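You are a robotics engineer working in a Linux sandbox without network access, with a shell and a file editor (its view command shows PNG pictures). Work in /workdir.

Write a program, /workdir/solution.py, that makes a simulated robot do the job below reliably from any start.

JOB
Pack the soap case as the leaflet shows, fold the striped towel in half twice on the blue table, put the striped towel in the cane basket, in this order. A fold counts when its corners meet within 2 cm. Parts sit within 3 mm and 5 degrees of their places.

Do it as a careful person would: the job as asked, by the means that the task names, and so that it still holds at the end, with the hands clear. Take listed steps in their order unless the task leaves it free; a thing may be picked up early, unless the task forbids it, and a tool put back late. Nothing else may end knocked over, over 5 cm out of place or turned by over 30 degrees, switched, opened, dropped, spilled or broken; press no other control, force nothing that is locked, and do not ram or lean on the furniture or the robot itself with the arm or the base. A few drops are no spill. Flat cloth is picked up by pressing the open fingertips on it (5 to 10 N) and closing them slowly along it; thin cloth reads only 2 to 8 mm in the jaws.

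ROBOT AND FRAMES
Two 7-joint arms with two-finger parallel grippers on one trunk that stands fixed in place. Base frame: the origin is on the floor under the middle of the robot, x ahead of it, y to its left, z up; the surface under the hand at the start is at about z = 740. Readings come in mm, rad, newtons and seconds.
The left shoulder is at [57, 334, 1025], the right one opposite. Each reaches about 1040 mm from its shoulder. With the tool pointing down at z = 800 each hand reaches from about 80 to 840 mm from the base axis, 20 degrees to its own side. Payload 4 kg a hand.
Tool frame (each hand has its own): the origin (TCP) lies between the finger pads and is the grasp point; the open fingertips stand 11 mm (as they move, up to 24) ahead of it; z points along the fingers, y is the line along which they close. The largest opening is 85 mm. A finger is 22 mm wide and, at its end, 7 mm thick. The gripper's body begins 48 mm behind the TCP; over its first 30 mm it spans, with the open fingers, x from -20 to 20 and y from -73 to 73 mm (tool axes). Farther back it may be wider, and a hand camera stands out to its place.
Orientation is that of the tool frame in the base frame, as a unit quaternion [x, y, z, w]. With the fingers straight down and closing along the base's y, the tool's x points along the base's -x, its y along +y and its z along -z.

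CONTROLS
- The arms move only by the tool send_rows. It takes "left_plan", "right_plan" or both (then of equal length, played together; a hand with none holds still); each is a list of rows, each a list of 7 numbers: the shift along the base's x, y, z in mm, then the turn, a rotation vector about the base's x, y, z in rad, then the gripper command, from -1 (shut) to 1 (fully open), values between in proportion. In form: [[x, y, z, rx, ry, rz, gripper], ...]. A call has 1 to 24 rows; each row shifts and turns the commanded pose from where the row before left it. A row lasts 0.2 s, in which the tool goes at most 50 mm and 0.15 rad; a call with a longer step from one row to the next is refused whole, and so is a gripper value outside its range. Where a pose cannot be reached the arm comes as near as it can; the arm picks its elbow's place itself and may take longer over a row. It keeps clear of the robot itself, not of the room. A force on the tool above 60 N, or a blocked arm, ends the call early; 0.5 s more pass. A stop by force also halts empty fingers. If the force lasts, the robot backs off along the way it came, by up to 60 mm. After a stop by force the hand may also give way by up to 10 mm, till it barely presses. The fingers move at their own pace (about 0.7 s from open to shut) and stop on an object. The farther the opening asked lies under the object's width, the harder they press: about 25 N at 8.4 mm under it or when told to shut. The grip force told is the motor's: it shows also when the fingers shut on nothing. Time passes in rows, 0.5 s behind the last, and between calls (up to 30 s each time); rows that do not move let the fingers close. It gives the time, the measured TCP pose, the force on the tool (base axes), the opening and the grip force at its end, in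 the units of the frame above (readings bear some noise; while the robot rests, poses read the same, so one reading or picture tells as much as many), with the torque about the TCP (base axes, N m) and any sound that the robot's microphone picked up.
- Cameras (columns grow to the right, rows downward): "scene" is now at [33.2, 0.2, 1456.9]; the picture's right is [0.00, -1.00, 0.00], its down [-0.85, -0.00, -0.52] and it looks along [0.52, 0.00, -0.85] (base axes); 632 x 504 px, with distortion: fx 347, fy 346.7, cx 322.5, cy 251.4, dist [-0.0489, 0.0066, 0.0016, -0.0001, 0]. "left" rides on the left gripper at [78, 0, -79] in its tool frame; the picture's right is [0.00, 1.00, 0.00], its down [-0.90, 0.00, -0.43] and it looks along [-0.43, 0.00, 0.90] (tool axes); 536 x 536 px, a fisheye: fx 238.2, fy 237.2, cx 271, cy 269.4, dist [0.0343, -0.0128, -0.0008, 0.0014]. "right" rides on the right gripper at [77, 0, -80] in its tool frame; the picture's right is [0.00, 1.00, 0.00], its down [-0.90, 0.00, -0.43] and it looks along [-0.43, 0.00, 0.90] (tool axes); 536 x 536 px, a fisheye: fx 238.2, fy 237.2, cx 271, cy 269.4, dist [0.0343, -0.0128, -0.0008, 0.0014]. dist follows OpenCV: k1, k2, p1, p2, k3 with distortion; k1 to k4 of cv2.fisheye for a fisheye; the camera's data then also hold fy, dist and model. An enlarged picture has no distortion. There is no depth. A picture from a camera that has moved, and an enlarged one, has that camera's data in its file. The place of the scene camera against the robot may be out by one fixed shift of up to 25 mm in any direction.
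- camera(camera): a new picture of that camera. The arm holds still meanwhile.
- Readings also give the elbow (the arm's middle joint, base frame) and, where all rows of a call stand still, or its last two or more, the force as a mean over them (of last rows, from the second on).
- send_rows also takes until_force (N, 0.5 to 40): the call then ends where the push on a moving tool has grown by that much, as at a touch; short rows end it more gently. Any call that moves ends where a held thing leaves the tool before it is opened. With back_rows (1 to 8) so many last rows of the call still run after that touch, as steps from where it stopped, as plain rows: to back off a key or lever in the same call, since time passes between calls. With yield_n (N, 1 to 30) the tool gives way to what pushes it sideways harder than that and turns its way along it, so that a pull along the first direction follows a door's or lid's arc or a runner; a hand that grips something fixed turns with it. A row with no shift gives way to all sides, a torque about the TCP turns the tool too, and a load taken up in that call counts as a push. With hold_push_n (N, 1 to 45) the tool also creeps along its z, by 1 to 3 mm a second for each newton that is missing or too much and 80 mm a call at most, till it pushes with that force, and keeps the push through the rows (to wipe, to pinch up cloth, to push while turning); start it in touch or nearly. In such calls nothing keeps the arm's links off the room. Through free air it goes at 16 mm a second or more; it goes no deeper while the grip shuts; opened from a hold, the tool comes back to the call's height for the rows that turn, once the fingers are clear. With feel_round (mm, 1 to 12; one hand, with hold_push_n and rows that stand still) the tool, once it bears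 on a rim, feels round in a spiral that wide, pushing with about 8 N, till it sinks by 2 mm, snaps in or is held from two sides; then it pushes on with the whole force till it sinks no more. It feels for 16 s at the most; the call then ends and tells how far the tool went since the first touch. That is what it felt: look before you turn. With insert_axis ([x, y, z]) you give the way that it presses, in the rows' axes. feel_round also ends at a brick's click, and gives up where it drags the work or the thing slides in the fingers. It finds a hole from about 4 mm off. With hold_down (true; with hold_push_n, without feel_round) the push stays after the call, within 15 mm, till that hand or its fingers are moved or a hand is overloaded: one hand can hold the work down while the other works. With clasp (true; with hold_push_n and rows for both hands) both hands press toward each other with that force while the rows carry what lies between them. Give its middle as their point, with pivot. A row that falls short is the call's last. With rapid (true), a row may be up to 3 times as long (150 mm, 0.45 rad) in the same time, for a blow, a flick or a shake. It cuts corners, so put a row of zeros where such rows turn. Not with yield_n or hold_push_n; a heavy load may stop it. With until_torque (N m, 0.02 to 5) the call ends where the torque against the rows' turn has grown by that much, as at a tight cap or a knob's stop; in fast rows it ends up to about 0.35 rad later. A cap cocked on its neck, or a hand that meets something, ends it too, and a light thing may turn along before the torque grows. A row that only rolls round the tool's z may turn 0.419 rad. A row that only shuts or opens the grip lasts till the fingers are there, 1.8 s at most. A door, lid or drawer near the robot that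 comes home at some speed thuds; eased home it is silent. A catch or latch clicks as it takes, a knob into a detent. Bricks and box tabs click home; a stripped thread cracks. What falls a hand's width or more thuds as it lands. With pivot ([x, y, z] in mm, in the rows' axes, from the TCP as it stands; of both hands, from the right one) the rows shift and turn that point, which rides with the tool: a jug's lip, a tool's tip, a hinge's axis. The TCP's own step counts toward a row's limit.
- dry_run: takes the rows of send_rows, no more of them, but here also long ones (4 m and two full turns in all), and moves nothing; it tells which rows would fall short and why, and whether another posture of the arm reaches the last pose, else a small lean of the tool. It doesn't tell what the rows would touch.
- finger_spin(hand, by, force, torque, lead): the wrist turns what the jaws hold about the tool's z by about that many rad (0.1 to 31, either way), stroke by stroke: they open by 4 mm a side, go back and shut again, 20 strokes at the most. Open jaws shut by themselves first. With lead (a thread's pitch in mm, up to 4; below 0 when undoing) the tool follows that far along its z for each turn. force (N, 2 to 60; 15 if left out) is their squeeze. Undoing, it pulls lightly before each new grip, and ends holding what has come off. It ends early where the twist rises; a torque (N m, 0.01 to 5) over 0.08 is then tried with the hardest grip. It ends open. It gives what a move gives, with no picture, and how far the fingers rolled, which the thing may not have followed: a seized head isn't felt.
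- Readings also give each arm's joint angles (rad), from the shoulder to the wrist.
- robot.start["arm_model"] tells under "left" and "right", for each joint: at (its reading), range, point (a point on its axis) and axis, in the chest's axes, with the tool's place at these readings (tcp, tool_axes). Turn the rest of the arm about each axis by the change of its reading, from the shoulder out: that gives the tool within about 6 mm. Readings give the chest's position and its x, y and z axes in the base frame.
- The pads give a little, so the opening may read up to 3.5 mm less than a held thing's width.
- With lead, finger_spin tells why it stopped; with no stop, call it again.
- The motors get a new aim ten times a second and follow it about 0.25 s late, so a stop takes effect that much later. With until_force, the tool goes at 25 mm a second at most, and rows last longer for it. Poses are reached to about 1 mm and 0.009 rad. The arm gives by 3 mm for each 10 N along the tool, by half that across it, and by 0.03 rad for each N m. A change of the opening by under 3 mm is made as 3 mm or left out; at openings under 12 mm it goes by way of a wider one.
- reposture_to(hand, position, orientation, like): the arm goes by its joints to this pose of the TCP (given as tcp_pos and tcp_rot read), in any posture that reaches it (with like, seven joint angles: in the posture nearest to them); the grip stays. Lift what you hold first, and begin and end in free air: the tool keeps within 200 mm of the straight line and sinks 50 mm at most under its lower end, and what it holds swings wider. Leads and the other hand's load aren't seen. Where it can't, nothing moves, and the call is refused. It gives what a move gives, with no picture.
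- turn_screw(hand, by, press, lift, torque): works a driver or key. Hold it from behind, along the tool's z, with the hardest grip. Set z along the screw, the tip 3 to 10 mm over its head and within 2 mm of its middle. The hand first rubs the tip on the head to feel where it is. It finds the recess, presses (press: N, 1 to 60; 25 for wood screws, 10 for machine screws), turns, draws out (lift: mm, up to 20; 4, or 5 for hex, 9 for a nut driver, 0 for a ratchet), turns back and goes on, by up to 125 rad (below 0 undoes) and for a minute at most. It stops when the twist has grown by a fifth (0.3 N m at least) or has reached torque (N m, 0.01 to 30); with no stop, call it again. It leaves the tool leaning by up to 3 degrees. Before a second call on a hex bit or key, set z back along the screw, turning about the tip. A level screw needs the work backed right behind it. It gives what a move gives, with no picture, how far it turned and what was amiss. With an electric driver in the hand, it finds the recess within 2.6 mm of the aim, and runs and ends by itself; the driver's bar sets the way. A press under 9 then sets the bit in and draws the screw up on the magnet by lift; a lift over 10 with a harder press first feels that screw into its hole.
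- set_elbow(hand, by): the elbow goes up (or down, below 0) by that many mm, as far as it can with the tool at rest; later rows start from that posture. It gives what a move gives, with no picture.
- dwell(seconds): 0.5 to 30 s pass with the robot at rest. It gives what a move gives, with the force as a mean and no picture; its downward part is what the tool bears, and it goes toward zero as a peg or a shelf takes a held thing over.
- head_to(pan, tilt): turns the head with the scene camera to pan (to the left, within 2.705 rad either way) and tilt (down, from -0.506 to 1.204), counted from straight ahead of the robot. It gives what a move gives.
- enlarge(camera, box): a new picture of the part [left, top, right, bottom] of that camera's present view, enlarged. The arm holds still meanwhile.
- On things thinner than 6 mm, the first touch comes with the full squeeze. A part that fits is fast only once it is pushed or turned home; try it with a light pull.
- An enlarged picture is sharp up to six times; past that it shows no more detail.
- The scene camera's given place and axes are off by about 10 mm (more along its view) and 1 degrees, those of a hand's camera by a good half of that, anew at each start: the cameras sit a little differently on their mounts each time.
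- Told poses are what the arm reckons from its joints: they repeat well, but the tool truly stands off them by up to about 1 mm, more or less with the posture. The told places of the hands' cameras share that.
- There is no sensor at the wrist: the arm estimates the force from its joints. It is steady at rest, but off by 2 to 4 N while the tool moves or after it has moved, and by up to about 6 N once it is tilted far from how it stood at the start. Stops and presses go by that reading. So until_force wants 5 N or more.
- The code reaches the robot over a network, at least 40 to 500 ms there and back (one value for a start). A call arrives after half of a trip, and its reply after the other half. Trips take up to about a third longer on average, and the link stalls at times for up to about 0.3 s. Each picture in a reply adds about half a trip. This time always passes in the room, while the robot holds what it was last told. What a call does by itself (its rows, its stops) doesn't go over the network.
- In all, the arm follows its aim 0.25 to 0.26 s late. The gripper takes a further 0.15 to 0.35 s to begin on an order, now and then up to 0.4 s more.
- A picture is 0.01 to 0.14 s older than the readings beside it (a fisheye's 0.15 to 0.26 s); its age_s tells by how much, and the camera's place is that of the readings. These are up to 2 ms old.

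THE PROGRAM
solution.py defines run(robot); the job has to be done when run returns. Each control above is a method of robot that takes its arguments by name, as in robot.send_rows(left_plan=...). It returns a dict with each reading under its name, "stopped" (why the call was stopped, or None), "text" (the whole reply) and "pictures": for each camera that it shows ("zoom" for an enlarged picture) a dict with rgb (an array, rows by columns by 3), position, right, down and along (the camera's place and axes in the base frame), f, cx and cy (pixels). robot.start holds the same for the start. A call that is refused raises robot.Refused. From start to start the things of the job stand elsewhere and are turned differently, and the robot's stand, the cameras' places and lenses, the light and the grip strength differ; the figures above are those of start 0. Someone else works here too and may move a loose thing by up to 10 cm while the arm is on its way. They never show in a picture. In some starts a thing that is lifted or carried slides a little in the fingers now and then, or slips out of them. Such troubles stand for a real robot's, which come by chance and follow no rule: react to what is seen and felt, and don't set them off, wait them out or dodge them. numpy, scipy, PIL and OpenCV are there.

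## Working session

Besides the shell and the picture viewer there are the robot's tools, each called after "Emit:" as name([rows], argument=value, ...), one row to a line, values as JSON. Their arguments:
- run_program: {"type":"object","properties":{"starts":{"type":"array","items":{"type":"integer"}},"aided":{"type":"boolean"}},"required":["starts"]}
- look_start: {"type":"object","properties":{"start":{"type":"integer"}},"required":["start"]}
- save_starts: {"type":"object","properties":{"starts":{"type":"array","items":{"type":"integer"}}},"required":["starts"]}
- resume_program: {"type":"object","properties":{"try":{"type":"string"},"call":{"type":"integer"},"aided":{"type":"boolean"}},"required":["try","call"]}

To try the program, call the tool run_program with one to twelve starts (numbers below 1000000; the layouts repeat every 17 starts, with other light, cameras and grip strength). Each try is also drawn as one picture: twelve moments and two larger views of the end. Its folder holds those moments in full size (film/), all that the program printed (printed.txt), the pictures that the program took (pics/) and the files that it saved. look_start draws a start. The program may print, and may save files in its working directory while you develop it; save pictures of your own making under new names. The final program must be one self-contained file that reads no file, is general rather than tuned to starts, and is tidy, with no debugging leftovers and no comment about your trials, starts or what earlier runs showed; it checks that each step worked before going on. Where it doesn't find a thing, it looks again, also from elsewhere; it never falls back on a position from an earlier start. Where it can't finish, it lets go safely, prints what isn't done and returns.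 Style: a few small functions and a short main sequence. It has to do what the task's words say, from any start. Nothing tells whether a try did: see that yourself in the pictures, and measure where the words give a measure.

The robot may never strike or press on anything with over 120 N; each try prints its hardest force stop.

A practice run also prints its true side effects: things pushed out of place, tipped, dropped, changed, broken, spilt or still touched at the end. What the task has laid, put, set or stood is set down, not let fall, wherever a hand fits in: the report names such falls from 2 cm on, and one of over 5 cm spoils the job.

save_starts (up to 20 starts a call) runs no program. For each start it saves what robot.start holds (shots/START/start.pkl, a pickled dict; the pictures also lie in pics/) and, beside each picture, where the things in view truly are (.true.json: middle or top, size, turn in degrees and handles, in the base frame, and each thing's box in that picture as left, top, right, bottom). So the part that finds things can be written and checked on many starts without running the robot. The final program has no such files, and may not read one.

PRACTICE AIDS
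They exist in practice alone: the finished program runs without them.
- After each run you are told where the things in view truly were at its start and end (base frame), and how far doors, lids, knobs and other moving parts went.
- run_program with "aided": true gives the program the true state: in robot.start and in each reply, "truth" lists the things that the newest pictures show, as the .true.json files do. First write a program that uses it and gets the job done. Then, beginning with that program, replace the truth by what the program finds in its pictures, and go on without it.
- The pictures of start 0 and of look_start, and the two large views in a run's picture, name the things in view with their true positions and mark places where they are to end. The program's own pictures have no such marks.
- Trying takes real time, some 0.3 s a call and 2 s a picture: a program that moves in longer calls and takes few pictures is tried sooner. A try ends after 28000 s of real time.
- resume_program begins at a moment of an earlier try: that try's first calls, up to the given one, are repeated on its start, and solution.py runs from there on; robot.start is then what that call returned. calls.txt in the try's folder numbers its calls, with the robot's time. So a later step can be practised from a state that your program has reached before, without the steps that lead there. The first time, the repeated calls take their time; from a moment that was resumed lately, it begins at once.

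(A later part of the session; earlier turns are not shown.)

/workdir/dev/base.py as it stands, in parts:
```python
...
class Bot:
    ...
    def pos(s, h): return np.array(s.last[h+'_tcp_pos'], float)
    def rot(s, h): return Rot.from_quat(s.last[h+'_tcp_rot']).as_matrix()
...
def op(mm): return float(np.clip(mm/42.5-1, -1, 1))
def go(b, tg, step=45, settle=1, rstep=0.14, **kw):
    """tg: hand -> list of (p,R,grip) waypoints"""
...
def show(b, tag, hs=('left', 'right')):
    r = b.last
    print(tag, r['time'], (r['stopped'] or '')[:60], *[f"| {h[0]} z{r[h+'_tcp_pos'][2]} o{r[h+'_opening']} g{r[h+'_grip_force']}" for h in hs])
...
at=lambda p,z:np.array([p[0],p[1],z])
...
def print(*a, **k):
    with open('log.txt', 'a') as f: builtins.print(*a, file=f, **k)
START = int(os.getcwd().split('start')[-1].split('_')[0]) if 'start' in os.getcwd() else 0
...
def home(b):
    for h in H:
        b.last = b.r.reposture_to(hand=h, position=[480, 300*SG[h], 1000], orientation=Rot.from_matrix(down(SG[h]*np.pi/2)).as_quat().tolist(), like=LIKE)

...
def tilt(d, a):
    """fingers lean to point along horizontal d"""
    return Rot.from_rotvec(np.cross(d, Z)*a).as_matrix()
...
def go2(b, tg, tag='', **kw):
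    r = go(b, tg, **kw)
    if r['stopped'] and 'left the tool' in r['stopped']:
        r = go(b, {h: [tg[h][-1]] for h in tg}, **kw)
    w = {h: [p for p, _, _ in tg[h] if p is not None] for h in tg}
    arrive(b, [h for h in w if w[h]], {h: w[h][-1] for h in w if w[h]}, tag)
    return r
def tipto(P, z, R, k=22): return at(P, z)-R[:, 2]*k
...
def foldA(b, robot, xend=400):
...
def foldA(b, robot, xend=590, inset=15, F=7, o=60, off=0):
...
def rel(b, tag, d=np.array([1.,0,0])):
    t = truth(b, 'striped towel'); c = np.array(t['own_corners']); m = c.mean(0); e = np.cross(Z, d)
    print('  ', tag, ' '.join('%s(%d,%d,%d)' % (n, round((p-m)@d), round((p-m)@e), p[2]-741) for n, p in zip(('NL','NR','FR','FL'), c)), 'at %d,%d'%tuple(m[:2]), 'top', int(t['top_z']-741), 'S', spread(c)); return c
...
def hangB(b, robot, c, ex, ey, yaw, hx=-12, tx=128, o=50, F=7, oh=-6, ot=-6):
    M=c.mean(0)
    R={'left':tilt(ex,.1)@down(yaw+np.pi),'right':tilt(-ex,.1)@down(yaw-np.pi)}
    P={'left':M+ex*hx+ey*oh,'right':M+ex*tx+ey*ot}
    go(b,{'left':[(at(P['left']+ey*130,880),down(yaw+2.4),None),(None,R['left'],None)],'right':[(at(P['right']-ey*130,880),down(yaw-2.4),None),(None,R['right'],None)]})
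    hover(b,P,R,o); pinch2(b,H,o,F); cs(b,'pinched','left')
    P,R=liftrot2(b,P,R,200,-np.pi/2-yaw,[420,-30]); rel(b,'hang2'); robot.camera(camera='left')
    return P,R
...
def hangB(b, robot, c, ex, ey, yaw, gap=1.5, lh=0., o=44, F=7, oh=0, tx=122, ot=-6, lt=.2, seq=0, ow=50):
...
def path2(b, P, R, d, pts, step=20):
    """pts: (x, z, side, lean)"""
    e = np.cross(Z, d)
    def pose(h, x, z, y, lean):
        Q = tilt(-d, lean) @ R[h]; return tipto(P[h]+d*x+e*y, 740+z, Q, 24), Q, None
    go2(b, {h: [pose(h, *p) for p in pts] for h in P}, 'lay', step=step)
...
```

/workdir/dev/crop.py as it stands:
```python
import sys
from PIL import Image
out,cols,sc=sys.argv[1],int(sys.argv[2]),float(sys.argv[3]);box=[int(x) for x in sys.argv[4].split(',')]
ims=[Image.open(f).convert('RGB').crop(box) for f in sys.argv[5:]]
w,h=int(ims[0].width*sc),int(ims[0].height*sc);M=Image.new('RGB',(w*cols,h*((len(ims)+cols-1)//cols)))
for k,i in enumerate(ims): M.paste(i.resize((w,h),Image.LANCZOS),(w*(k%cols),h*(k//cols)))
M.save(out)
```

```bash
cd /workdir
cut -c1-110 runs/029_start339/calls.txt | sed -n 15,26p
cat > dev/e4.py <<'EOF'
def path3(b, P, R, d, pts, step=25):
    """pts: (x, z, lean hem, lean tied)"""
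    def pose(h, x, z, lh, lt):
        Q = tilt(-d, lh if h=='left' else lt) @ R[h]; return tipto(P[h]+d*x, 740+z, Q, 24), Q, None
    go2(b, {h: [pose(h, *p) for p in pts] for h in P}, 'lay', step=step)
def main(robot):
    b=Bot(robot); b.grip={h:-1 for h in H}; X=np.array([1.,0,0]); Y=np.array([0,1.,0])
    R={h:b.rot(h) for h in H}; P={h:at(b.pos(h)+R[h][:,2]*24,0) for h in H}; rel(b,'start')
    for tag,lh,lt,ds in [('ref',.2,.2,0),('t-.2',.2,-.2,0),('t-.45',.2,-.45,0),('ref',.2,.2,0),('h-.3',-.3,.2,0),('ds3',.2,.2,3),('ds6',.2,.2,3),('ds9',.2,.2,3),('ds9 t-.2',.2,-.2,0),('ds-3',.2,.2,-12)]:
        P['right']=P['right']-Y*ds
        path3(b,P,R,X,[(0,215,lh,lt),(0,215,lh,lt)]); rel(b,tag+' hang')
        path3(b,P,R,X,[(-95,205,0,0),(-95,120,0,0),(0,108,lh,lt),(150,90,lh,lt),(205,11,lh,lt)]); rel(b,tag+' laid')
        path3(b,P,R,X,[(150,120,lh,lt)])
EOF
cat dev/base.py dev/e4.py > solution.py
```

```text
15 50.3 s send_rows
16 57.3 s send_rows
17 58.5 s send_rows
18 64.1 s send_rows
19 65.3 s send_rows
20 65.6 s camera
21 66.0 s camera
22 71.8 s send_rows
23 73.6 s send_rows
24 73.8 s camera
25 74.3 s camera
26 75.8 s send_rows
```

Emit:
resume_program(try="029_start339", call=20, aided=true)

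```text
start 339: the program ran to its end; ended at 191 s after 61 calls; force stops 0; side effects: hamam towel is still touched; picture: runs/030_start339/film.png
truly, at the start (base frame, mm): copper soap case middle [591.0, 302.0, 756.0], turned -89.0 degrees; soap strainer middle [437.0, 235.0, 761.0], turned 119.0 degrees; laurel soap middle [458.0, 396.0, 757.0], turned 101.0 degrees; rose soap middle [537.0, 437.0, 757.0], turned 122.0 degrees; pumice stone middle [455.0, 482.0, 757.0], turned 86.0 degrees; henna pot middle [618.0, 509.0, 757.0], turned -173.0 degrees; copper case lid middle [708.0, 363.0, 769.0], turned -80.0 degrees; striped towel middle [586.0, -70.0, 741.0], its own corners [[445.0, 139.0, 741.0], [443.0, -262.0, 741.0], [720.0, -274.0, 741.0], [722.0, 127.0, 741.0]], 100% lying open; blue table top [700.0, -20.0, 740.0], turned -90.0 degrees; hamam basket top [576.0, -428.0, 745.0], turned -91.0 degrees
truly, at the end (base frame, mm): copper soap case middle [591.0, 302.0, 756.0], turned -89.0 degrees; soap strainer middle [437.0, 235.0, 761.0], turned 119.0 degrees; laurel soap middle [458.0, 396.0, 757.0], turned 101.0 degrees; rose soap middle [537.0, 437.0, 757.0], turned 122.0 degrees; pumice stone middle [455.0, 482.0, 757.0], turned 86.0 degrees; henna pot middle [618.0, 509.0, 757.0], turned -173.0 degrees; copper case lid middle [708.0, 363.0, 769.0], turned -80.0 degrees; striped towel middle [536.0, -4.0, 789.0], its own corners [[467.0, 71.0, 741.0], [465.0, 54.0, 746.0], [465.0, 58.0, 744.0], [467.0, 53.0, 743.0]], 16% lying open; blue table top [700.0, -20.0, 740.0], turned -90.0 degrees; hamam basket top [576.0, -428.0, 745.0], turned -91.0 degrees; leaflet middle [920.0, 176.0, 873.0], turned -94.0 degrees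; cane basket middle [576.0, -428.0, 760.0], turned -91.0 degrees
```

```bash
cd /workdir; cut -c1-110 runs/030_*/log.txt
```

```text
   start NL(11,10,21) NR(-9,-4,27) FR(-8,-2,23) FL(6,-4,21) at 416,56 top 223 S 25
   ref hang NL(10,10,30) NR(-10,-2,39) FR(-8,-1,35) FL(6,-6,31) at 418,58 top 232 S 25
   ref laid NL(1,14,0) NR(0,-5,4) FR(0,-1,2) FL(0,-8,1) at 448,54 top 29 S 22
   t-.2 hang NL(13,8,30) NR(-10,-1,39) FR(-9,0,36) FL(7,-8,31) at 412,59 top 232 S 26
   t-.2 laid NL(2,12,0) NR(0,-4,4) FR(-2,0,2) FL(0,-8,1) at 449,50 top 30 S 21
   t-.45 hang NL(14,7,30) NR(-12,1,38) FR(-9,1,35) FL(8,-8,31) at 410,56 top 232 S 28
   t-.45 laid NL(3,13,0) NR(-1,-3,3) FR(-2,1,1) FL(1,-11,1) at 451,46 top 29 S 24
   ref hang NL(18,10,31) NR(-16,-2,40) FR(-14,-1,36) FL(12,-8,32) at 410,60 top 233 S 37
   ref laid NL(1,14,0) NR(0,-4,4) FR(-2,-2,2) FL(0,-8,1) at 448,55 top 30 S 23
   h-.3 hang NL(14,10,30) NR(-12,-2,36) FR(-10,-2,33) FL(10,-6,33) at 411,59 top 232 S 30
   h-.3 laid NL(2,14,0) NR(-2,-7,5) FR(-2,-2,3) FL(3,-6,1) at 447,52 top 29 S 22
   ds3 hang NL(16,10,30) NR(-9,-1,39) FR(-8,-1,35) FL(2,-8,33) at 404,57 top 232 S 29
   ds3 laid NL(0,12,0) NR(0,-4,4) FR(0,0,2) FL(1,-8,1) at 448,54 top 30 S 20
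   ds6 hang NL(11,9,30) NR(-7,-2,39) FR(-5,1,37) FL(1,-9,33) at 406,55 top 233 S 23
   ds6 laid NL(0,13,0) NR(-1,-5,4) FR(0,0,3) FL(0,-9,1) at 447,51 top 30 S 22
   ds9 hang NL(10,10,31) NR(-6,-3,38) FR(-4,1,37) FL(0,-7,33) at 408,53 top 233 S 23
   ds9 laid NL(0,13,0) NR(-1,-6,5) FR(1,1,3) FL(0,-7,1) at 448,49 top 31 S 20
   ds9 t-.2 hang NL(8,8,31) NR(-6,-4,37) FR(-4,2,38) FL(4,-6,33) at 409,51 top 233 S 19
   ds9 t-.2 laid NL(1,11,0) NR(-2,-6,5) FR(1,1,3) FL(1,-6,2) at 449,43 top 32 S 18
   ds-3 hang NL(16,8,30) NR(-8,-3,39) FR(-8,1,37) FL(0,-5,33) at 406,60 top 232 S 28
   ds-3 laid NL(1,12,0) NR(0,-5,5) FR(-1,-1,3) FL(1,-6,2) at 448,54 top 30 S 18
```

```bash
cd /workdir
cat > dev/e3.py <<'EOF'
def main(robot):
    b=Bot(robot); home(b); V=START//17%12
    v=dict(lt=[.16,.25,.35][V%3], ds=[6,11][V//3%2], tx=[122,127][V//6], oh=-1.5)
    print('V',V,v)
    c,ex,ey,yaw=foldA(b,robot,590)
    P,R=hangB(b,robot,c,ex,ey,yaw,**v); X=np.array([1.,0,0]); Y=np.array([0,1.,0])
    path2(b,P,R,X,[(-95,205,0,0),(-95,130,0,0),(150,100,0,.2),(205,11,0,.25)]); rel(b,'laid'); robot.camera(camera='left')
    show(b,'end')
EOF
cat dev/base.py dev/e3.py > solution.py
```

```text
(no output)
```

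Emit:
run_program(starts=[220,237,254,271,288,305,322,339,356,373,390,407], aided=true)

```text
start 220: the program ran to its end; ended at 73 s after 25 calls; force stops 0; side effects: hamam towel is still touched; picture: runs/031_start220/film.png
truly, at the start (base frame, mm): copper soap case middle [591.0, 302.0, 756.0], turned -89.0 degrees; soap strainer middle [437.0, 235.0, 761.0], turned 119.0 degrees; laurel soap middle [458.0, 397.0, 757.0], turned 101.0 degrees; rose soap middle [537.0, 437.0, 757.0], turned 123.0 degrees; pumice stone middle [455.0, 482.0, 757.0], turned 86.0 degrees; henna pot middle [618.0, 509.0, 757.0], turned -173.0 degrees; copper case lid middle [708.0, 364.0, 769.0], turned -80.0 degrees; striped towel middle [587.0, -70.0, 741.0], its own corners [[445.0, 140.0, 741.0], [443.0, -262.0, 741.0], [720.0, -273.0, 741.0], [722.0, 127.0, 741.0]], 100% lying open; blue table top [700.0, -20.0, 740.0], turned -90.0 degrees; hamam basket top [577.0, -427.0, 745.0], turned -91.0 degrees; leaflet middle [920.0, 177.0, 873.0], turned -94.0 degrees
truly, at the end (base frame, mm): copper soap case middle [591.0, 302.0, 756.0], turned -89.0 degrees; soap strainer middle [437.0, 235.0, 761.0], turned 119.0 degrees; laurel soap middle [458.0, 397.0, 757.0], turned 101.0 degrees; rose soap middle [537.0, 437.0, 757.0], turned 123.0 degrees; pumice stone middle [455.0, 482.0, 757.0], turned 86.0 degrees; copper case lid middle [708.0, 364.0, 769.0], turned -80.0 degrees; striped towel middle [545.0, -6.0, 745.0], its own corners [[449.0, 64.0, 741.0], [457.0, 61.0, 745.0], [446.0, 53.0, 744.0], [448.0, 46.0, 743.0]], 26% lying open; blue table top [700.0, -20.0, 740.0], turned -90.0 degrees; hamam basket top [577.0, -427.0, 745.0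], turned -91.0 degrees; leaflet middle [920.0, 177.0, 873.0], turned -94.0 degrees; cane basket middle [577.0, -427.0, 760.0], turned -91.0 degrees

start 237: the program ran to its end; ended at 67 s after 25 calls; force stops 0; side effects: hamam towel is still touched; picture: runs/031_start237/film.png
truly, at the start (base frame, mm): copper soap case middle [591.0, 302.0, 756.0], turned -89.0 degrees; soap strainer middle [437.0, 235.0, 761.0], turned 119.0 degrees; laurel soap middle [458.0, 397.0, 757.0], turned 101.0 degrees; rose soap middle [537.0, 437.0, 757.0], turned 123.0 degrees; pumice stone middle [455.0, 482.0, 757.0], turned 86.0 degrees; henna pot middle [618.0, 509.0, 757.0], turned -173.0 degrees; copper case lid middle [708.0, 364.0, 769.0], turned -80.0 degrees; striped towel middle [587.0, -70.0, 741.0], its own corners [[445.0, 140.0, 741.0], [443.0, -262.0, 741.0], [720.0, -273.0, 741.0], [722.0, 127.0, 741.0]], 100% lying open; blue table top [700.0, -20.0, 740.0], turned -90.0 degrees; hamam basket top [577.0, -427.0, 745.0], turned -91.0 degrees; cane basket middle [577.0, -427.0, 760.0], turned -91.0 degrees
truly, at the end (base frame, mm): copper soap case middle [591.0, 302.0, 756.0], turned -89.0 degrees; soap strainer middle [437.0, 235.0, 761.0], turned 119.0 degrees; laurel soap middle [458.0, 397.0, 757.0], turned 101.0 degrees; rose soap middle [537.0, 437.0, 757.0], turned 123.0 degrees; pumice stone middle [455.0, 482.0, 757.0], turned 86.0 degrees; copper case lid middle [708.0, 364.0, 769.0], turned -80.0 degrees; striped towel middle [545.0, -9.0, 748.0], its own corners [[447.0, 52.0, 741.0], [450.0, 50.0, 746.0], [445.0, 52.0, 744.0], [450.0, 51.0, 743.0]], 25% lying open; blue table top [700.0, -20.0, 740.0], turned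 -90.0 degrees; hamam basket top [577.0, -427.0, 745.0], turned -91.0 degrees; leaflet middle [920.0, 177.0, 873.0], turned -94.0 degrees; cane basket middle [577.0, -427.0, 760.0], turned -91.0 degrees

start 254: the program ran to its end; ended at 76 s after 28 calls; force stops 0; side effects: hamam towel is still touched; picture: runs/031_start254/film.png
truly, at the start (base frame, mm): copper soap case middle [591.0, 302.0, 756.0], turned -89.0 degrees; soap strainer middle [437.0, 235.0, 761.0], turned 119.0 degrees; laurel soap middle [458.0, 396.0, 757.0], turned 101.0 degrees; rose soap middle [537.0, 437.0, 757.0], turned 122.0 degrees; pumice stone middle [455.0, 482.0, 757.0], turned 86.0 degrees; henna pot middle [618.0, 509.0, 757.0], turned -173.0 degrees; copper case lid middle [708.0, 363.0, 769.0], turned -80.0 degrees; striped towel middle [586.0, -70.0, 741.0], its own corners [[445.0, 139.0, 741.0], [443.0, -262.0, 741.0], [720.0, -274.0, 741.0], [722.0, 127.0, 741.0]], 100% lying open; blue table top [700.0, -20.0, 740.0], turned -90.0 degrees; hamam basket top [576.0, -428.0, 745.0], turned -91.0 degrees
truly, at the end (base frame, mm): copper soap case middle [591.0, 302.0, 756.0], turned -89.0 degrees; soap strainer middle [437.0, 235.0, 761.0], turned 119.0 degrees; laurel soap middle [458.0, 396.0, 757.0], turned 101.0 degrees; rose soap middle [537.0, 437.0, 757.0], turned 122.0 degrees; pumice stone middle [455.0, 482.0, 757.0], turned 86.0 degrees; henna pot middle [618.0, 509.0, 757.0], turned -173.0 degrees; copper case lid middle [708.0, 363.0, 769.0], turned -80.0 degrees; striped towel middle [544.0, -8.0, 745.0], its own corners [[448.0, 65.0, 741.0], [447.0, 47.0, 746.0], [447.0, 55.0, 744.0], [448.0, 49.0, 743.0]], 25%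 lying open; blue table top [700.0, -20.0, 740.0], turned -90.0 degrees; hamam basket top [576.0, -428.0, 745.0], turned -91.0 degrees; leaflet middle [920.0, 176.0, 873.0], turned -94.0 degrees; cane basket middle [576.0, -428.0, 760.0], turned -91.0 degrees

start 271: the program ran to its end; ended at 74 s after 28 calls; force stops 0; side effects: hamam towel is still touched; picture: runs/031_start271/film.png
truly, at the start (base frame, mm): copper soap case middle [591.0, 302.0, 756.0], turned -89.0 degrees; soap strainer middle [437.0, 235.0, 761.0], turned 119.0 degrees; laurel soap middle [458.0, 396.0, 757.0], turned 101.0 degrees; rose soap middle [537.0, 437.0, 757.0], turned 122.0 degrees; pumice stone middle [455.0, 482.0, 757.0], turned 86.0 degrees; henna pot middle [618.0, 509.0, 757.0], turned -173.0 degrees; copper case lid middle [708.0, 363.0, 769.0], turned -80.0 degrees; striped towel middle [586.0, -70.0, 741.0], its own corners [[445.0, 139.0, 741.0], [443.0, -262.0, 741.0], [720.0, -274.0, 741.0], [722.0, 127.0, 741.0]], 100% lying open; blue table top [700.0, -20.0, 740.0], turned -90.0 degrees; hamam basket top [576.0, -428.0, 745.0], turned -91.0 degrees
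truly, at the end (base frame, mm): copper soap case middle [591.0, 302.0, 756.0], turned -89.0 degrees; soap strainer middle [437.0, 235.0, 761.0], turned 119.0 degrees; laurel soap middle [458.0, 396.0, 757.0], turned 101.0 degrees; rose soap middle [537.0, 437.0, 757.0], turned 122.0 degrees; pumice stone middle [455.0, 482.0, 757.0], turned 86.0 degrees; copper case lid middle [708.0, 363.0, 769.0], turned -80.0 degrees; striped towel middle [544.0, -11.0, 745.0], its own corners [[446.0, 53.0, 741.0], [450.0, 47.0, 746.0], [446.0, 50.0, 744.0], [449.0, 46.0, 743.0]], 27% lying open; blue table top [700.0, -20.0, 740.0], turned -90.0 degrees; hamam basket top [576.0, -428.0, 745.0], turned -91.0 degrees; leaflet middle [920.0, 176.0, 873.0], turned -94.0 degrees; cane basket middle [576.0, -428.0, 760.0], turned -91.0 degrees

start 288: the program ran to its end; ended at 68 s after 25 calls; force stops 0; side effects: hamam towel is still touched; picture: runs/031_start288/film.png
truly, at the start (base frame, mm): copper soap case middle [591.0, 302.0, 756.0], turned -89.0 degrees; soap strainer middle [437.0, 235.0, 761.0], turned 119.0 degrees; laurel soap middle [458.0, 396.0, 757.0], turned 101.0 degrees; rose soap middle [537.0, 437.0, 757.0], turned 122.0 degrees; pumice stone middle [455.0, 482.0, 757.0], turned 86.0 degrees; henna pot middle [618.0, 509.0, 757.0], turned -173.0 degrees; copper case lid middle [708.0, 363.0, 769.0], turned -80.0 degrees; striped towel middle [586.0, -70.0, 741.0], its own corners [[445.0, 139.0, 741.0], [443.0, -262.0, 741.0], [720.0, -274.0, 741.0], [722.0, 127.0, 741.0]], 100% lying open; blue table top [700.0, -20.0, 740.0], turned -90.0 degrees; hamam basket top [576.0, -428.0, 745.0], turned -91.0 degrees
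truly, at the end (base frame, mm): copper soap case middle [591.0, 302.0, 756.0], turned -89.0 degrees; soap strainer middle [437.0, 235.0, 761.0], turned 119.0 degrees; laurel soap middle [458.0, 396.0, 757.0], turned 101.0 degrees; rose soap middle [537.0, 437.0, 757.0], turned 122.0 degrees; pumice stone middle [455.0, 482.0, 757.0], turned 86.0 degrees; henna pot middle [618.0, 509.0, 757.0], turned -173.0 degrees; copper case lid middle [708.0, 363.0, 769.0], turned -80.0 degrees; striped towel middle [558.0, -22.0, 746.0], its own corners [[459.0, -22.0, 741.0], [460.0, 44.0, 742.0], [448.0, 39.0, 741.0], [461.0, 11.0, 741.0]], 28% lying open; blue table top [700.0, -20.0, 740.0], turned -90.0 degrees; hamam basket top [576.0, -428.0, 745.0], turned -91.0 degrees; leaflet middle [920.0, 176.0, 873.0], turned -94.0 degrees; cane basket middle [576.0, -428.0, 760.0], turned -91.0 degrees

start 305: the program ran to its end; ended at 79 s after 28 calls; force stops 0; side effects: hamam towel is still touched; picture: runs/031_start305/film.png
truly, at the start (base frame, mm): copper soap case middle [591.0, 302.0, 756.0], turned -89.0 degrees; soap strainer middle [437.0, 235.0, 761.0], turned 119.0 degrees; laurel soap middle [458.0, 396.0, 757.0], turned 101.0 degrees; rose soap middle [537.0, 437.0, 757.0], turned 122.0 degrees; pumice stone middle [455.0, 482.0, 757.0], turned 86.0 degrees; henna pot middle [618.0, 509.0, 757.0], turned -173.0 degrees; copper case lid middle [708.0, 363.0, 769.0], turned -80.0 degrees; striped towel middle [586.0, -70.0, 741.0], its own corners [[445.0, 139.0, 741.0], [443.0, -262.0, 741.0], [720.0, -274.0, 741.0], [722.0, 127.0, 741.0]], 100% lying open; blue table top [700.0, -20.0, 740.0], turned -90.0 degrees; hamam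 basket top [576.0, -428.0, 745.0], turned -91.0 degrees
truly, at the end (base frame, mm): copper soap case middle [591.0, 302.0, 756.0], turned -89.0 degrees; soap strainer middle [437.0, 235.0, 761.0], turned 119.0 degrees; laurel soap middle [458.0, 396.0, 757.0], turned 101.0 degrees; rose soap middle [537.0, 437.0, 757.0], turned 122.0 degrees; pumice stone middle [455.0, 482.0, 757.0], turned 86.0 degrees; copper case lid middle [708.0, 363.0, 769.0], turned -80.0 degrees; striped towel middle [545.0, -8.0, 749.0], its own corners [[448.0, 54.0, 741.0], [448.0, 47.0, 746.0], [448.0, 54.0, 744.0], [450.0, 51.0, 743.0]], 25% lying open; blue table top [700.0, -20.0, 740.0], turned -90.0 degrees; hamam basket top [576.0, -428.0, 745.0], turned -91.0 degrees; leaflet middle [920.0, 176.0, 873.0], turned -94.0 degrees; cane basket middle [576.0, -428.0, 760.0], turned -91.0 degrees

start 322: the program ran to its end; ended at 82 s after 28 calls; force stops 0; side effects: hamam towel is still touched; picture: runs/031_start322/film.png
truly, at the start (base frame, mm): copper soap case middle [591.0, 302.0, 756.0], turned -89.0 degrees; soap strainer middle [437.0, 235.0, 761.0], turned 119.0 degrees; laurel soap middle [458.0, 397.0, 757.0], turned 101.0 degrees; rose soap middle [537.0, 437.0, 757.0], turned 123.0 degrees; pumice stone middle [455.0, 482.0, 757.0], turned 86.0 degrees; henna pot middle [618.0, 509.0, 757.0], turned -173.0 degrees; copper case lid middle [708.0, 364.0, 769.0], turned -80.0 degrees; striped towel middle [587.0, -70.0, 741.0], its own corners [[445.0, 140.0, 741.0], [443.0, -262.0, 741.0], [720.0, -273.0, 741.0], [722.0, 127.0, 741.0]], 100% lying open; blue table top [700.0, -20.0, 740.0], turned -90.0 degrees; hamam basket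 top [577.0, -427.0, 745.0], turned -91.0 degrees
truly, at the end (base frame, mm): copper soap case middle [591.0, 302.0, 756.0], turned -89.0 degrees; soap strainer middle [437.0, 235.0, 761.0], turned 119.0 degrees; laurel soap middle [458.0, 397.0, 757.0], turned 101.0 degrees; rose soap middle [537.0, 437.0, 757.0], turned 123.0 degrees; pumice stone middle [455.0, 482.0, 757.0], turned 86.0 degrees; copper case lid middle [708.0, 364.0, 769.0], turned -80.0 degrees; striped towel middle [544.0, -8.0, 746.0], its own corners [[450.0, 66.0, 741.0], [448.0, 47.0, 746.0], [447.0, 53.0, 744.0], [449.0, 51.0, 743.0]], 25% lying open; blue table top [700.0, -20.0, 740.0], turned -90.0 degrees; hamam basket top [577.0, -427.0, 745.0], turned -91.0 degrees; leaflet middle [920.0, 177.0, 873.0], turned -94.0 degrees; cane basket middle [577.0, -427.0, 760.0], turned -91.0 degrees

start 339: the program ran to its end; ended at 73 s after 25 calls; force stops 0; side effects: hamam towel is still touched; picture: runs/031_start339/film.png
truly, at the start (base frame, mm): copper soap case middle [591.0, 302.0, 756.0], turned -89.0 degrees; soap strainer middle [437.0, 235.0, 761.0], turned 119.0 degrees; laurel soap middle [458.0, 396.0, 757.0], turned 101.0 degrees; rose soap middle [537.0, 437.0, 757.0], turned 122.0 degrees; pumice stone middle [455.0, 482.0, 757.0], turned 86.0 degrees; henna pot middle [618.0, 509.0, 757.0], turned -173.0 degrees; copper case lid middle [708.0, 363.0, 769.0], turned -80.0 degrees; striped towel middle [586.0, -70.0, 741.0], its own corners [[445.0, 139.0, 741.0], [443.0, -262.0, 741.0], [720.0, -274.0, 741.0], [722.0, 127.0, 741.0]], 100% lying open; blue table top [700.0, -20.0, 740.0], turned -90.0 degrees; hamam basket top [576.0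, -428.0, 745.0], turned -91.0 degrees
truly, at the end (base frame, mm): copper soap case middle [591.0, 302.0, 756.0], turned -89.0 degrees; soap strainer middle [437.0, 235.0, 761.0], turned 119.0 degrees; laurel soap middle [458.0, 396.0, 757.0], turned 101.0 degrees; rose soap middle [537.0, 437.0, 757.0], turned 122.0 degrees; copper case lid middle [708.0, 363.0, 769.0], turned -80.0 degrees; striped towel middle [545.0, -6.0, 746.0], its own corners [[451.0, 72.0, 741.0], [449.0, 49.0, 746.0], [449.0, 54.0, 744.0], [450.0, 54.0, 743.0]], 25% lying open; blue table top [700.0, -20.0, 740.0], turned -90.0 degrees; hamam basket top [576.0, -428.0, 745.0], turned -91.0 degrees; leaflet middle [920.0, 176.0, 873.0], turned -94.0 degrees; cane basket middle [576.0, -428.0, 760.0], turned -91.0 degrees

start 356: the program ran to its end; ended at 85 s after 27 calls; force stops 0; side effects: hamam towel is still touched; picture: runs/031_start356/film.png
truly, at the start (base frame, mm): copper soap case middle [591.0, 302.0, 756.0], turned -89.0 degrees; soap strainer middle [437.0, 235.0, 761.0], turned 119.0 degrees; laurel soap middle [458.0, 396.0, 757.0], turned 101.0 degrees; rose soap middle [537.0, 437.0, 757.0], turned 122.0 degrees; pumice stone middle [455.0, 482.0, 757.0], turned 86.0 degrees; henna pot middle [618.0, 509.0, 757.0], turned -173.0 degrees; copper case lid middle [708.0, 363.0, 769.0], turned -80.0 degrees; striped towel middle [586.0, -70.0, 741.0], its own corners [[445.0, 139.0, 741.0], [443.0, -262.0, 741.0], [720.0, -274.0, 741.0], [722.0, 127.0, 741.0]], 100% lying open; blue table top [700.0, -20.0, 740.0], turned -90.0 degrees; hamam basket top [576.0, -428.0, 745.0], turned -91.0 degrees; cane basket middle [576.0, -428.0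, 760.0], turned -91.0 degrees
truly, at the end (base frame, mm): copper soap case middle [591.0, 302.0, 756.0], turned -89.0 degrees; soap strainer middle [437.0, 235.0, 761.0], turned 119.0 degrees; laurel soap middle [458.0, 396.0, 757.0], turned 101.0 degrees; rose soap middle [537.0, 437.0, 757.0], turned 122.0 degrees; pumice stone middle [455.0, 482.0, 757.0], turned 86.0 degrees; copper case lid middle [708.0, 363.0, 769.0], turned -80.0 degrees; striped towel middle [544.0, -5.0, 746.0], its own corners [[449.0, 68.0, 741.0], [448.0, 51.0, 746.0], [448.0, 58.0, 744.0], [448.0, 53.0, 743.0]], 26% lying open; blue table top [700.0, -20.0, 740.0], turned -90.0 degrees; hamam basket top [576.0, -428.0, 745.0], turned -91.0 degrees; leaflet middle [920.0, 176.0, 873.0], turned -94.0 degrees; cane basket middle [576.0, -428.0, 760.0], turned -91.0 degrees

start 373: the program ran to its end; ended at 70 s after 25 calls; force stops 0; side effects: hamam towel is still touched; picture: runs/031_start373/film.png
truly, at the start (base frame, mm): copper soap case middle [591.0, 302.0, 756.0], turned -89.0 degrees; soap strainer middle [437.0, 235.0, 761.0], turned 119.0 degrees; laurel soap middle [458.0, 396.0, 757.0], turned 101.0 degrees; rose soap middle [537.0, 437.0, 757.0], turned 122.0 degrees; pumice stone middle [455.0, 482.0, 757.0], turned 86.0 degrees; henna pot middle [618.0, 509.0, 757.0], turned -173.0 degrees; copper case lid middle [708.0, 363.0, 769.0], turned -80.0 degrees; striped towel middle [586.0, -70.0, 741.0], its own corners [[445.0, 139.0, 741.0], [443.0, -262.0, 741.0], [720.0, -274.0, 741.0], [722.0, 127.0, 741.0]], 100% lying open; blue table top [700.0, -20.0, 740.0], turned -90.0 degrees; hamam basket top [576.0, -428.0, 745.0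], turned -91.0 degrees
truly, at the end (base frame, mm): copper soap case middle [591.0, 302.0, 756.0], turned -89.0 degrees; soap strainer middle [437.0, 235.0, 761.0], turned 119.0 degrees; laurel soap middle [458.0, 396.0, 757.0], turned 101.0 degrees; rose soap middle [537.0, 437.0, 757.0], turned 122.0 degrees; pumice stone middle [455.0, 482.0, 757.0], turned 86.0 degrees; copper case lid middle [708.0, 363.0, 769.0], turned -80.0 degrees; striped towel middle [544.0, -7.0, 746.0], its own corners [[449.0, 62.0, 741.0], [446.0, 46.0, 746.0], [446.0, 50.0, 744.0], [448.0, 50.0, 743.0]], 25% lying open; blue table top [700.0, -20.0, 740.0], turned -90.0 degrees; hamam basket top [576.0, -428.0, 745.0], turned -91.0 degrees; leaflet middle [920.0, 176.0, 873.0], turned -94.0 degrees; cane basket middle [576.0, -428.0, 760.0], turned -91.0 degrees

start 390: the program ran to its end; ended at 80 s after 28 calls; force stops 0; side effects: hamam towel is still touched; picture: runs/031_start390/film.png
truly, at the start (base frame, mm): copper soap case middle [591.0, 302.0, 756.0], turned -89.0 degrees; soap strainer middle [437.0, 235.0, 761.0], turned 119.0 degrees; laurel soap middle [458.0, 396.0, 757.0], turned 101.0 degrees; rose soap middle [537.0, 437.0, 757.0], turned 122.0 degrees; pumice stone middle [455.0, 482.0, 757.0], turned 86.0 degrees; henna pot middle [618.0, 509.0, 757.0], turned -173.0 degrees; copper case lid middle [708.0, 363.0, 769.0], turned -80.0 degrees; striped towel middle [586.0, -70.0, 741.0], its own corners [[445.0, 139.0, 741.0], [443.0, -262.0, 741.0], [720.0, -274.0, 741.0], [722.0, 127.0, 741.0]], 100% lying open; blue table top [700.0, -20.0, 740.0], turned -90.0 degrees; hamam basket top [576.0, -428.0, 745.0], turned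 -91.0 degrees
truly, at the end (base frame, mm): copper soap case middle [591.0, 302.0, 756.0], turned -89.0 degrees; soap strainer middle [437.0, 235.0, 761.0], turned 119.0 degrees; laurel soap middle [458.0, 396.0, 757.0], turned 101.0 degrees; rose soap middle [537.0, 437.0, 757.0], turned 122.0 degrees; pumice stone middle [455.0, 482.0, 757.0], turned 86.0 degrees; copper case lid middle [708.0, 363.0, 769.0], turned -80.0 degrees; striped towel middle [542.0, -6.0, 746.0], its own corners [[450.0, 71.0, 741.0], [447.0, 49.0, 746.0], [446.0, 55.0, 744.0], [447.0, 58.0, 743.0]], 27% lying open; blue table top [700.0, -20.0, 740.0], turned -90.0 degrees; hamam basket top [576.0, -428.0, 745.0], turned -91.0 degrees; leaflet middle [920.0, 176.0, 873.0], turned -94.0 degrees; cane basket middle [576.0, -428.0, 760.0], turned -91.0 degrees

start 407: the program ran to its end; ended at 68 s after 28 calls; force stops 0; side effects: hamam towel is still touched; picture: runs/031_start407/film.png
truly, at the start (base frame, mm): copper soap case middle [591.0, 302.0, 756.0], turned -89.0 degrees; soap strainer middle [437.0, 235.0, 761.0], turned 119.0 degrees; laurel soap middle [458.0, 396.0, 757.0], turned 101.0 degrees; rose soap middle [537.0, 437.0, 757.0], turned 122.0 degrees; pumice stone middle [455.0, 482.0, 757.0], turned 86.0 degrees; henna pot middle [618.0, 509.0, 757.0], turned -173.0 degrees; copper case lid middle [708.0, 363.0, 769.0], turned -80.0 degrees; striped towel middle [586.0, -70.0, 741.0], its own corners [[445.0, 139.0, 741.0], [443.0, -262.0, 741.0], [720.0, -274.0, 741.0], [722.0, 127.0, 741.0]], 100% lying open; blue table top [700.0, -20.0, 740.0], turned -90.0 degrees; hamam basket top [576.0, -428.0, 745.0], turned -91.0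 degrees
truly, at the end (base frame, mm): copper soap case middle [591.0, 302.0, 756.0], turned -89.0 degrees; soap strainer middle [437.0, 235.0, 761.0], turned 119.0 degrees; laurel soap middle [458.0, 396.0, 757.0], turned 101.0 degrees; rose soap middle [537.0, 437.0, 757.0], turned 122.0 degrees; pumice stone middle [455.0, 482.0, 757.0], turned 86.0 degrees; copper case lid middle [708.0, 363.0, 769.0], turned -80.0 degrees; striped towel middle [545.0, -7.0, 745.0], its own corners [[449.0, 64.0, 741.0], [447.0, 43.0, 746.0], [449.0, 53.0, 744.0], [450.0, 56.0, 743.0]], 26% lying open; blue table top [700.0, -20.0, 740.0], turned -90.0 degrees; hamam basket top [576.0, -428.0, 745.0], turned -91.0 degrees; leaflet middle [920.0, 176.0, 873.0], turned -94.0 degrees; cane basket middle [576.0, -428.0, 760.0], turned -91.0 degrees
```

```bash
cd /workdir; for d in runs/031_*; do grep -E "^V|hang2|laid|force|SHORT|STOP" $d/log.txt | cut -c1-130; done
```

```text
V 0 {'lt': 0.16, 'ds': 6, 'tx': 122, 'oh': -1.5}
   hang2 NL(7,7,21) NR(-6,6,37) FR(-3,-5,21) FL(3,-8,21) at 419,60 top 224 S 23
   force [-0.1, -2.4, -0.5] [-0.5, 1.9, 0.9]
   laid NL(-1,8,0) NR(7,5,4) FR(-4,-3,3) FL(-2,-10,2) at 450,56 top 28 S 18
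V 1 {'lt': 0.25, 'ds': 6, 'tx': 122, 'oh': -1.5}
   hang2 NL(14,4,18) NR(-12,-6,26) FR(-10,-2,19) FL(8,4,22) at 415,46 top 227 S 29
   force [0.6, -5.8, -0.7] [0.1, 4.1, -0.4]
   laid NL(-1,1,0) NR(2,-1,5) FR(-3,1,3) FL(2,0,2) at 448,51 top 32 S 6
V 2 {'lt': 0.35, 'ds': 6, 'tx': 122, 'oh': -1.5}
   hang2 NL(9,9,20) NR(-9,-5,25) FR(-7,0,21) FL(7,-3,20) at 416,55 top 222 S 23
   force [-2.5, -2.4, 0.8] [-1.0, 1.1, 0.1]
   laid NL(0,11,0) NR(0,-7,5) FR(0,1,3) FL(0,-5,2) at 447,54 top 31 S 19
V 3 {'lt': 0.16, 'ds': 11, 'tx': 122, 'oh': -1.5}
   hang2 NL(8,6,19) NR(-11,-3,28) FR(-2,-3,20) FL(5,0,22) at 417,51 top 224 S 23
   force [0.3, -5.3, -0.1] [0.6, 4.5, -1.4]
   laid NL(-2,4,0) NR(2,-2,5) FR(-2,1,3) FL(1,-3,2) at 447,49 top 30 S 9
V 4 {'lt': 0.25, 'ds': 11, 'tx': 122, 'oh': -1.5}
   hang2 NL(20,-22,13) NR(-22,13,38) FR(-16,5,22) FL(18,4,27) at 428,29 top 227 S 59
   force [0.0, -5.5, 0.7] [0.7, 5.2, 1.8]
   laid NL(2,-40,0) NR(3,26,1) FR(-9,21,0) FL(4,-7,0) at 457,18 top 34 S 66
V 5 {'lt': 0.35, 'ds': 11, 'tx': 122, 'oh': -1.5}
   hang2 NL(8,2,19) NR(-18,-6,27) FR(4,0,23) FL(7,4,23) at 419,49 top 226 S 28
   force [1.9, -10.9, 1.0] [0.7, 8.8, -1.1]
   laid NL(0,2,0) NR(0,-4,5) FR(0,2,3) FL(2,0,2) at 448,51 top 32 S 9
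V 6 {'lt': 0.16, 'ds': 6, 'tx': 127, 'oh': -1.5}
   hang2 NL(6,10,22) NR(-6,-5,28) FR(-2,-2,22) FL(4,-3,22) at 421,56 top 224 S 20
   force [-2.0, -4.6, -2.0] [2.4, 4.4, 0.6]
   laid NL(2,12,0) NR(0,-7,5) FR(-2,-1,3) FL(0,-3,2) at 448,54 top 29 S 20
V 7 {'lt': 0.25, 'ds': 6, 'tx': 127, 'oh': -1.5}
   hang2 NL(9,12,22) NR(-12,-5,28) FR(0,-5,22) FL(4,-3,22) at 419,56 top 223 S 28
   force [-0.9, -5.7, -1.4] [0.3, 3.2, 2.2]
   laid NL(1,15,0) NR(-1,-8,5) FR(-1,-3,3) FL(0,-3,2) at 449,57 top 30 S 24
V 8 {'lt': 0.35, 'ds': 6, 'tx': 127, 'oh': -1.5}
   hang2 NL(8,8,21) NR(-7,-5,27) FR(-4,0,23) FL(4,-2,21) at 418,57 top 223 S 21
   force [1.9, -5.3, 0.8] [1.0, 4.3, 0.5]
   laid NL(1,10,0) NR(0,-6,5) FR(0,0,3) FL(0,-4,2) at 448,57 top 30 S 18
V 9 {'lt': 0.16, 'ds': 11, 'tx': 127, 'oh': -1.5}
   hang2 NL(7,8,22) NR(-10,-4,27) FR(-2,-4,23) FL(5,-2,23) at 420,54 top 225 S 21
   force [-0.2, -5.4, -1.5] [-0.8, 5.2, -1.8]
   laid NL(2,10,0) NR(-1,-6,5) FR(-1,-2,3) FL(1,-2,2) at 447,52 top 30 S 17
V 10 {'lt': 0.25, 'ds': 11, 'tx': 127, 'oh': -1.5}
   hang2 NL(9,12,22) NR(-7,-8,27) FR(-5,-4,22) FL(3,0,22) at 420,57 top 223 S 26
   force [-3.4, -2.2, 1.5] [1.1, 5.0, 0.4]
   laid NL(2,13,0) NR(0,-10,5) FR(-1,-4,3) FL(0,0,2) at 447,58 top 30 S 24
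V 11 {'lt': 0.35, 'ds': 11, 'tx': 127, 'oh': -1.5}
   hang2 NL(9,9,20) NR(-8,-9,26) FR(-7,-3,22) FL(7,2,23) at 417,53 top 223 S 25
   force [0.0, -7.7, -0.2] [3.4, 6.4, 2.6]
   laid NL(0,10,0) NR(-2,-11,5) FR(0,-1,3) FL(1,2,2) at 448,54 top 30 S 22
```

```bash
cd /workdir
fs=""; for s in 220 237 254 271 288 305; do fs="$fs $(ls runs/031_start$s/pics/*_left.png | sed -n 2p)"; done; python dev/crop.py my/m.png 6 1.5 180,20,360,380 $fs
```

```text
(no output)
```

View /workdir/my/m.png

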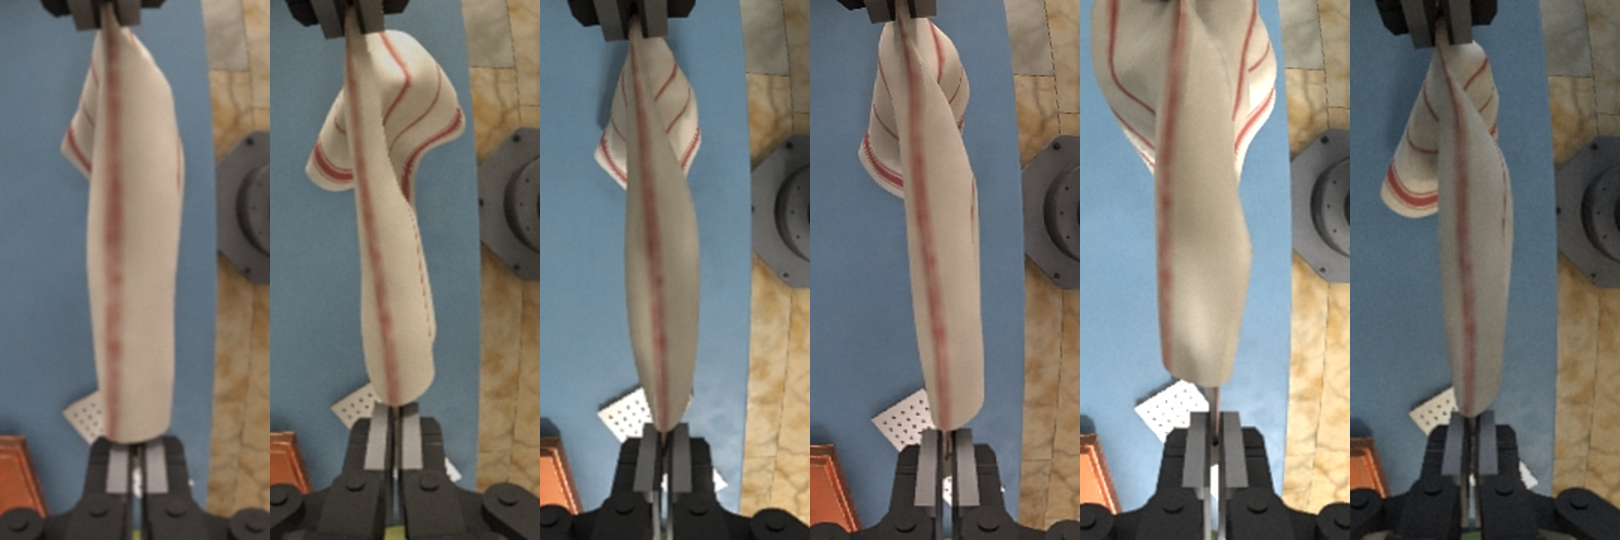

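```bash
cd /workdir; cat > dev/e3.py <<'EOF'
def main(robot):
    b=Bot(robot); home(b); V=START//17%12
    v=dict(lt=[.18,.28,.38][V%3], ds=[9,14][V//3%2], tx=[121,123.5][V//6], oh=.5)
    print('V',V,v)
    c,ex,ey,yaw=foldA(b,robot,590)
    P,R=hangB(b,robot,c,ex,ey,yaw,**v); X=np.array([1.,0,0]); Y=np.array([0,1.,0])
    path2(b,P,R,X,[(-95,205,0,0),(-95,130,0,0),(150,100,0,.2),(205,11,0,.25)]); rel(b,'laid'); robot.camera(camera='left')
    go(b, {h: [(None, None, op(36))] for h in H}, settle=3)
    go2(b, {h: [(b.pos(h)+X*10+Z*20, None, None), (b.pos(h)-X*20+Z*130, R[h], None)] for h in H}, 'up', step=25); rel(b,'free'); robot.camera(camera='left')
EOF
cat dev/base.py dev/e3.py > solution.py
```

```text
(no output)
```

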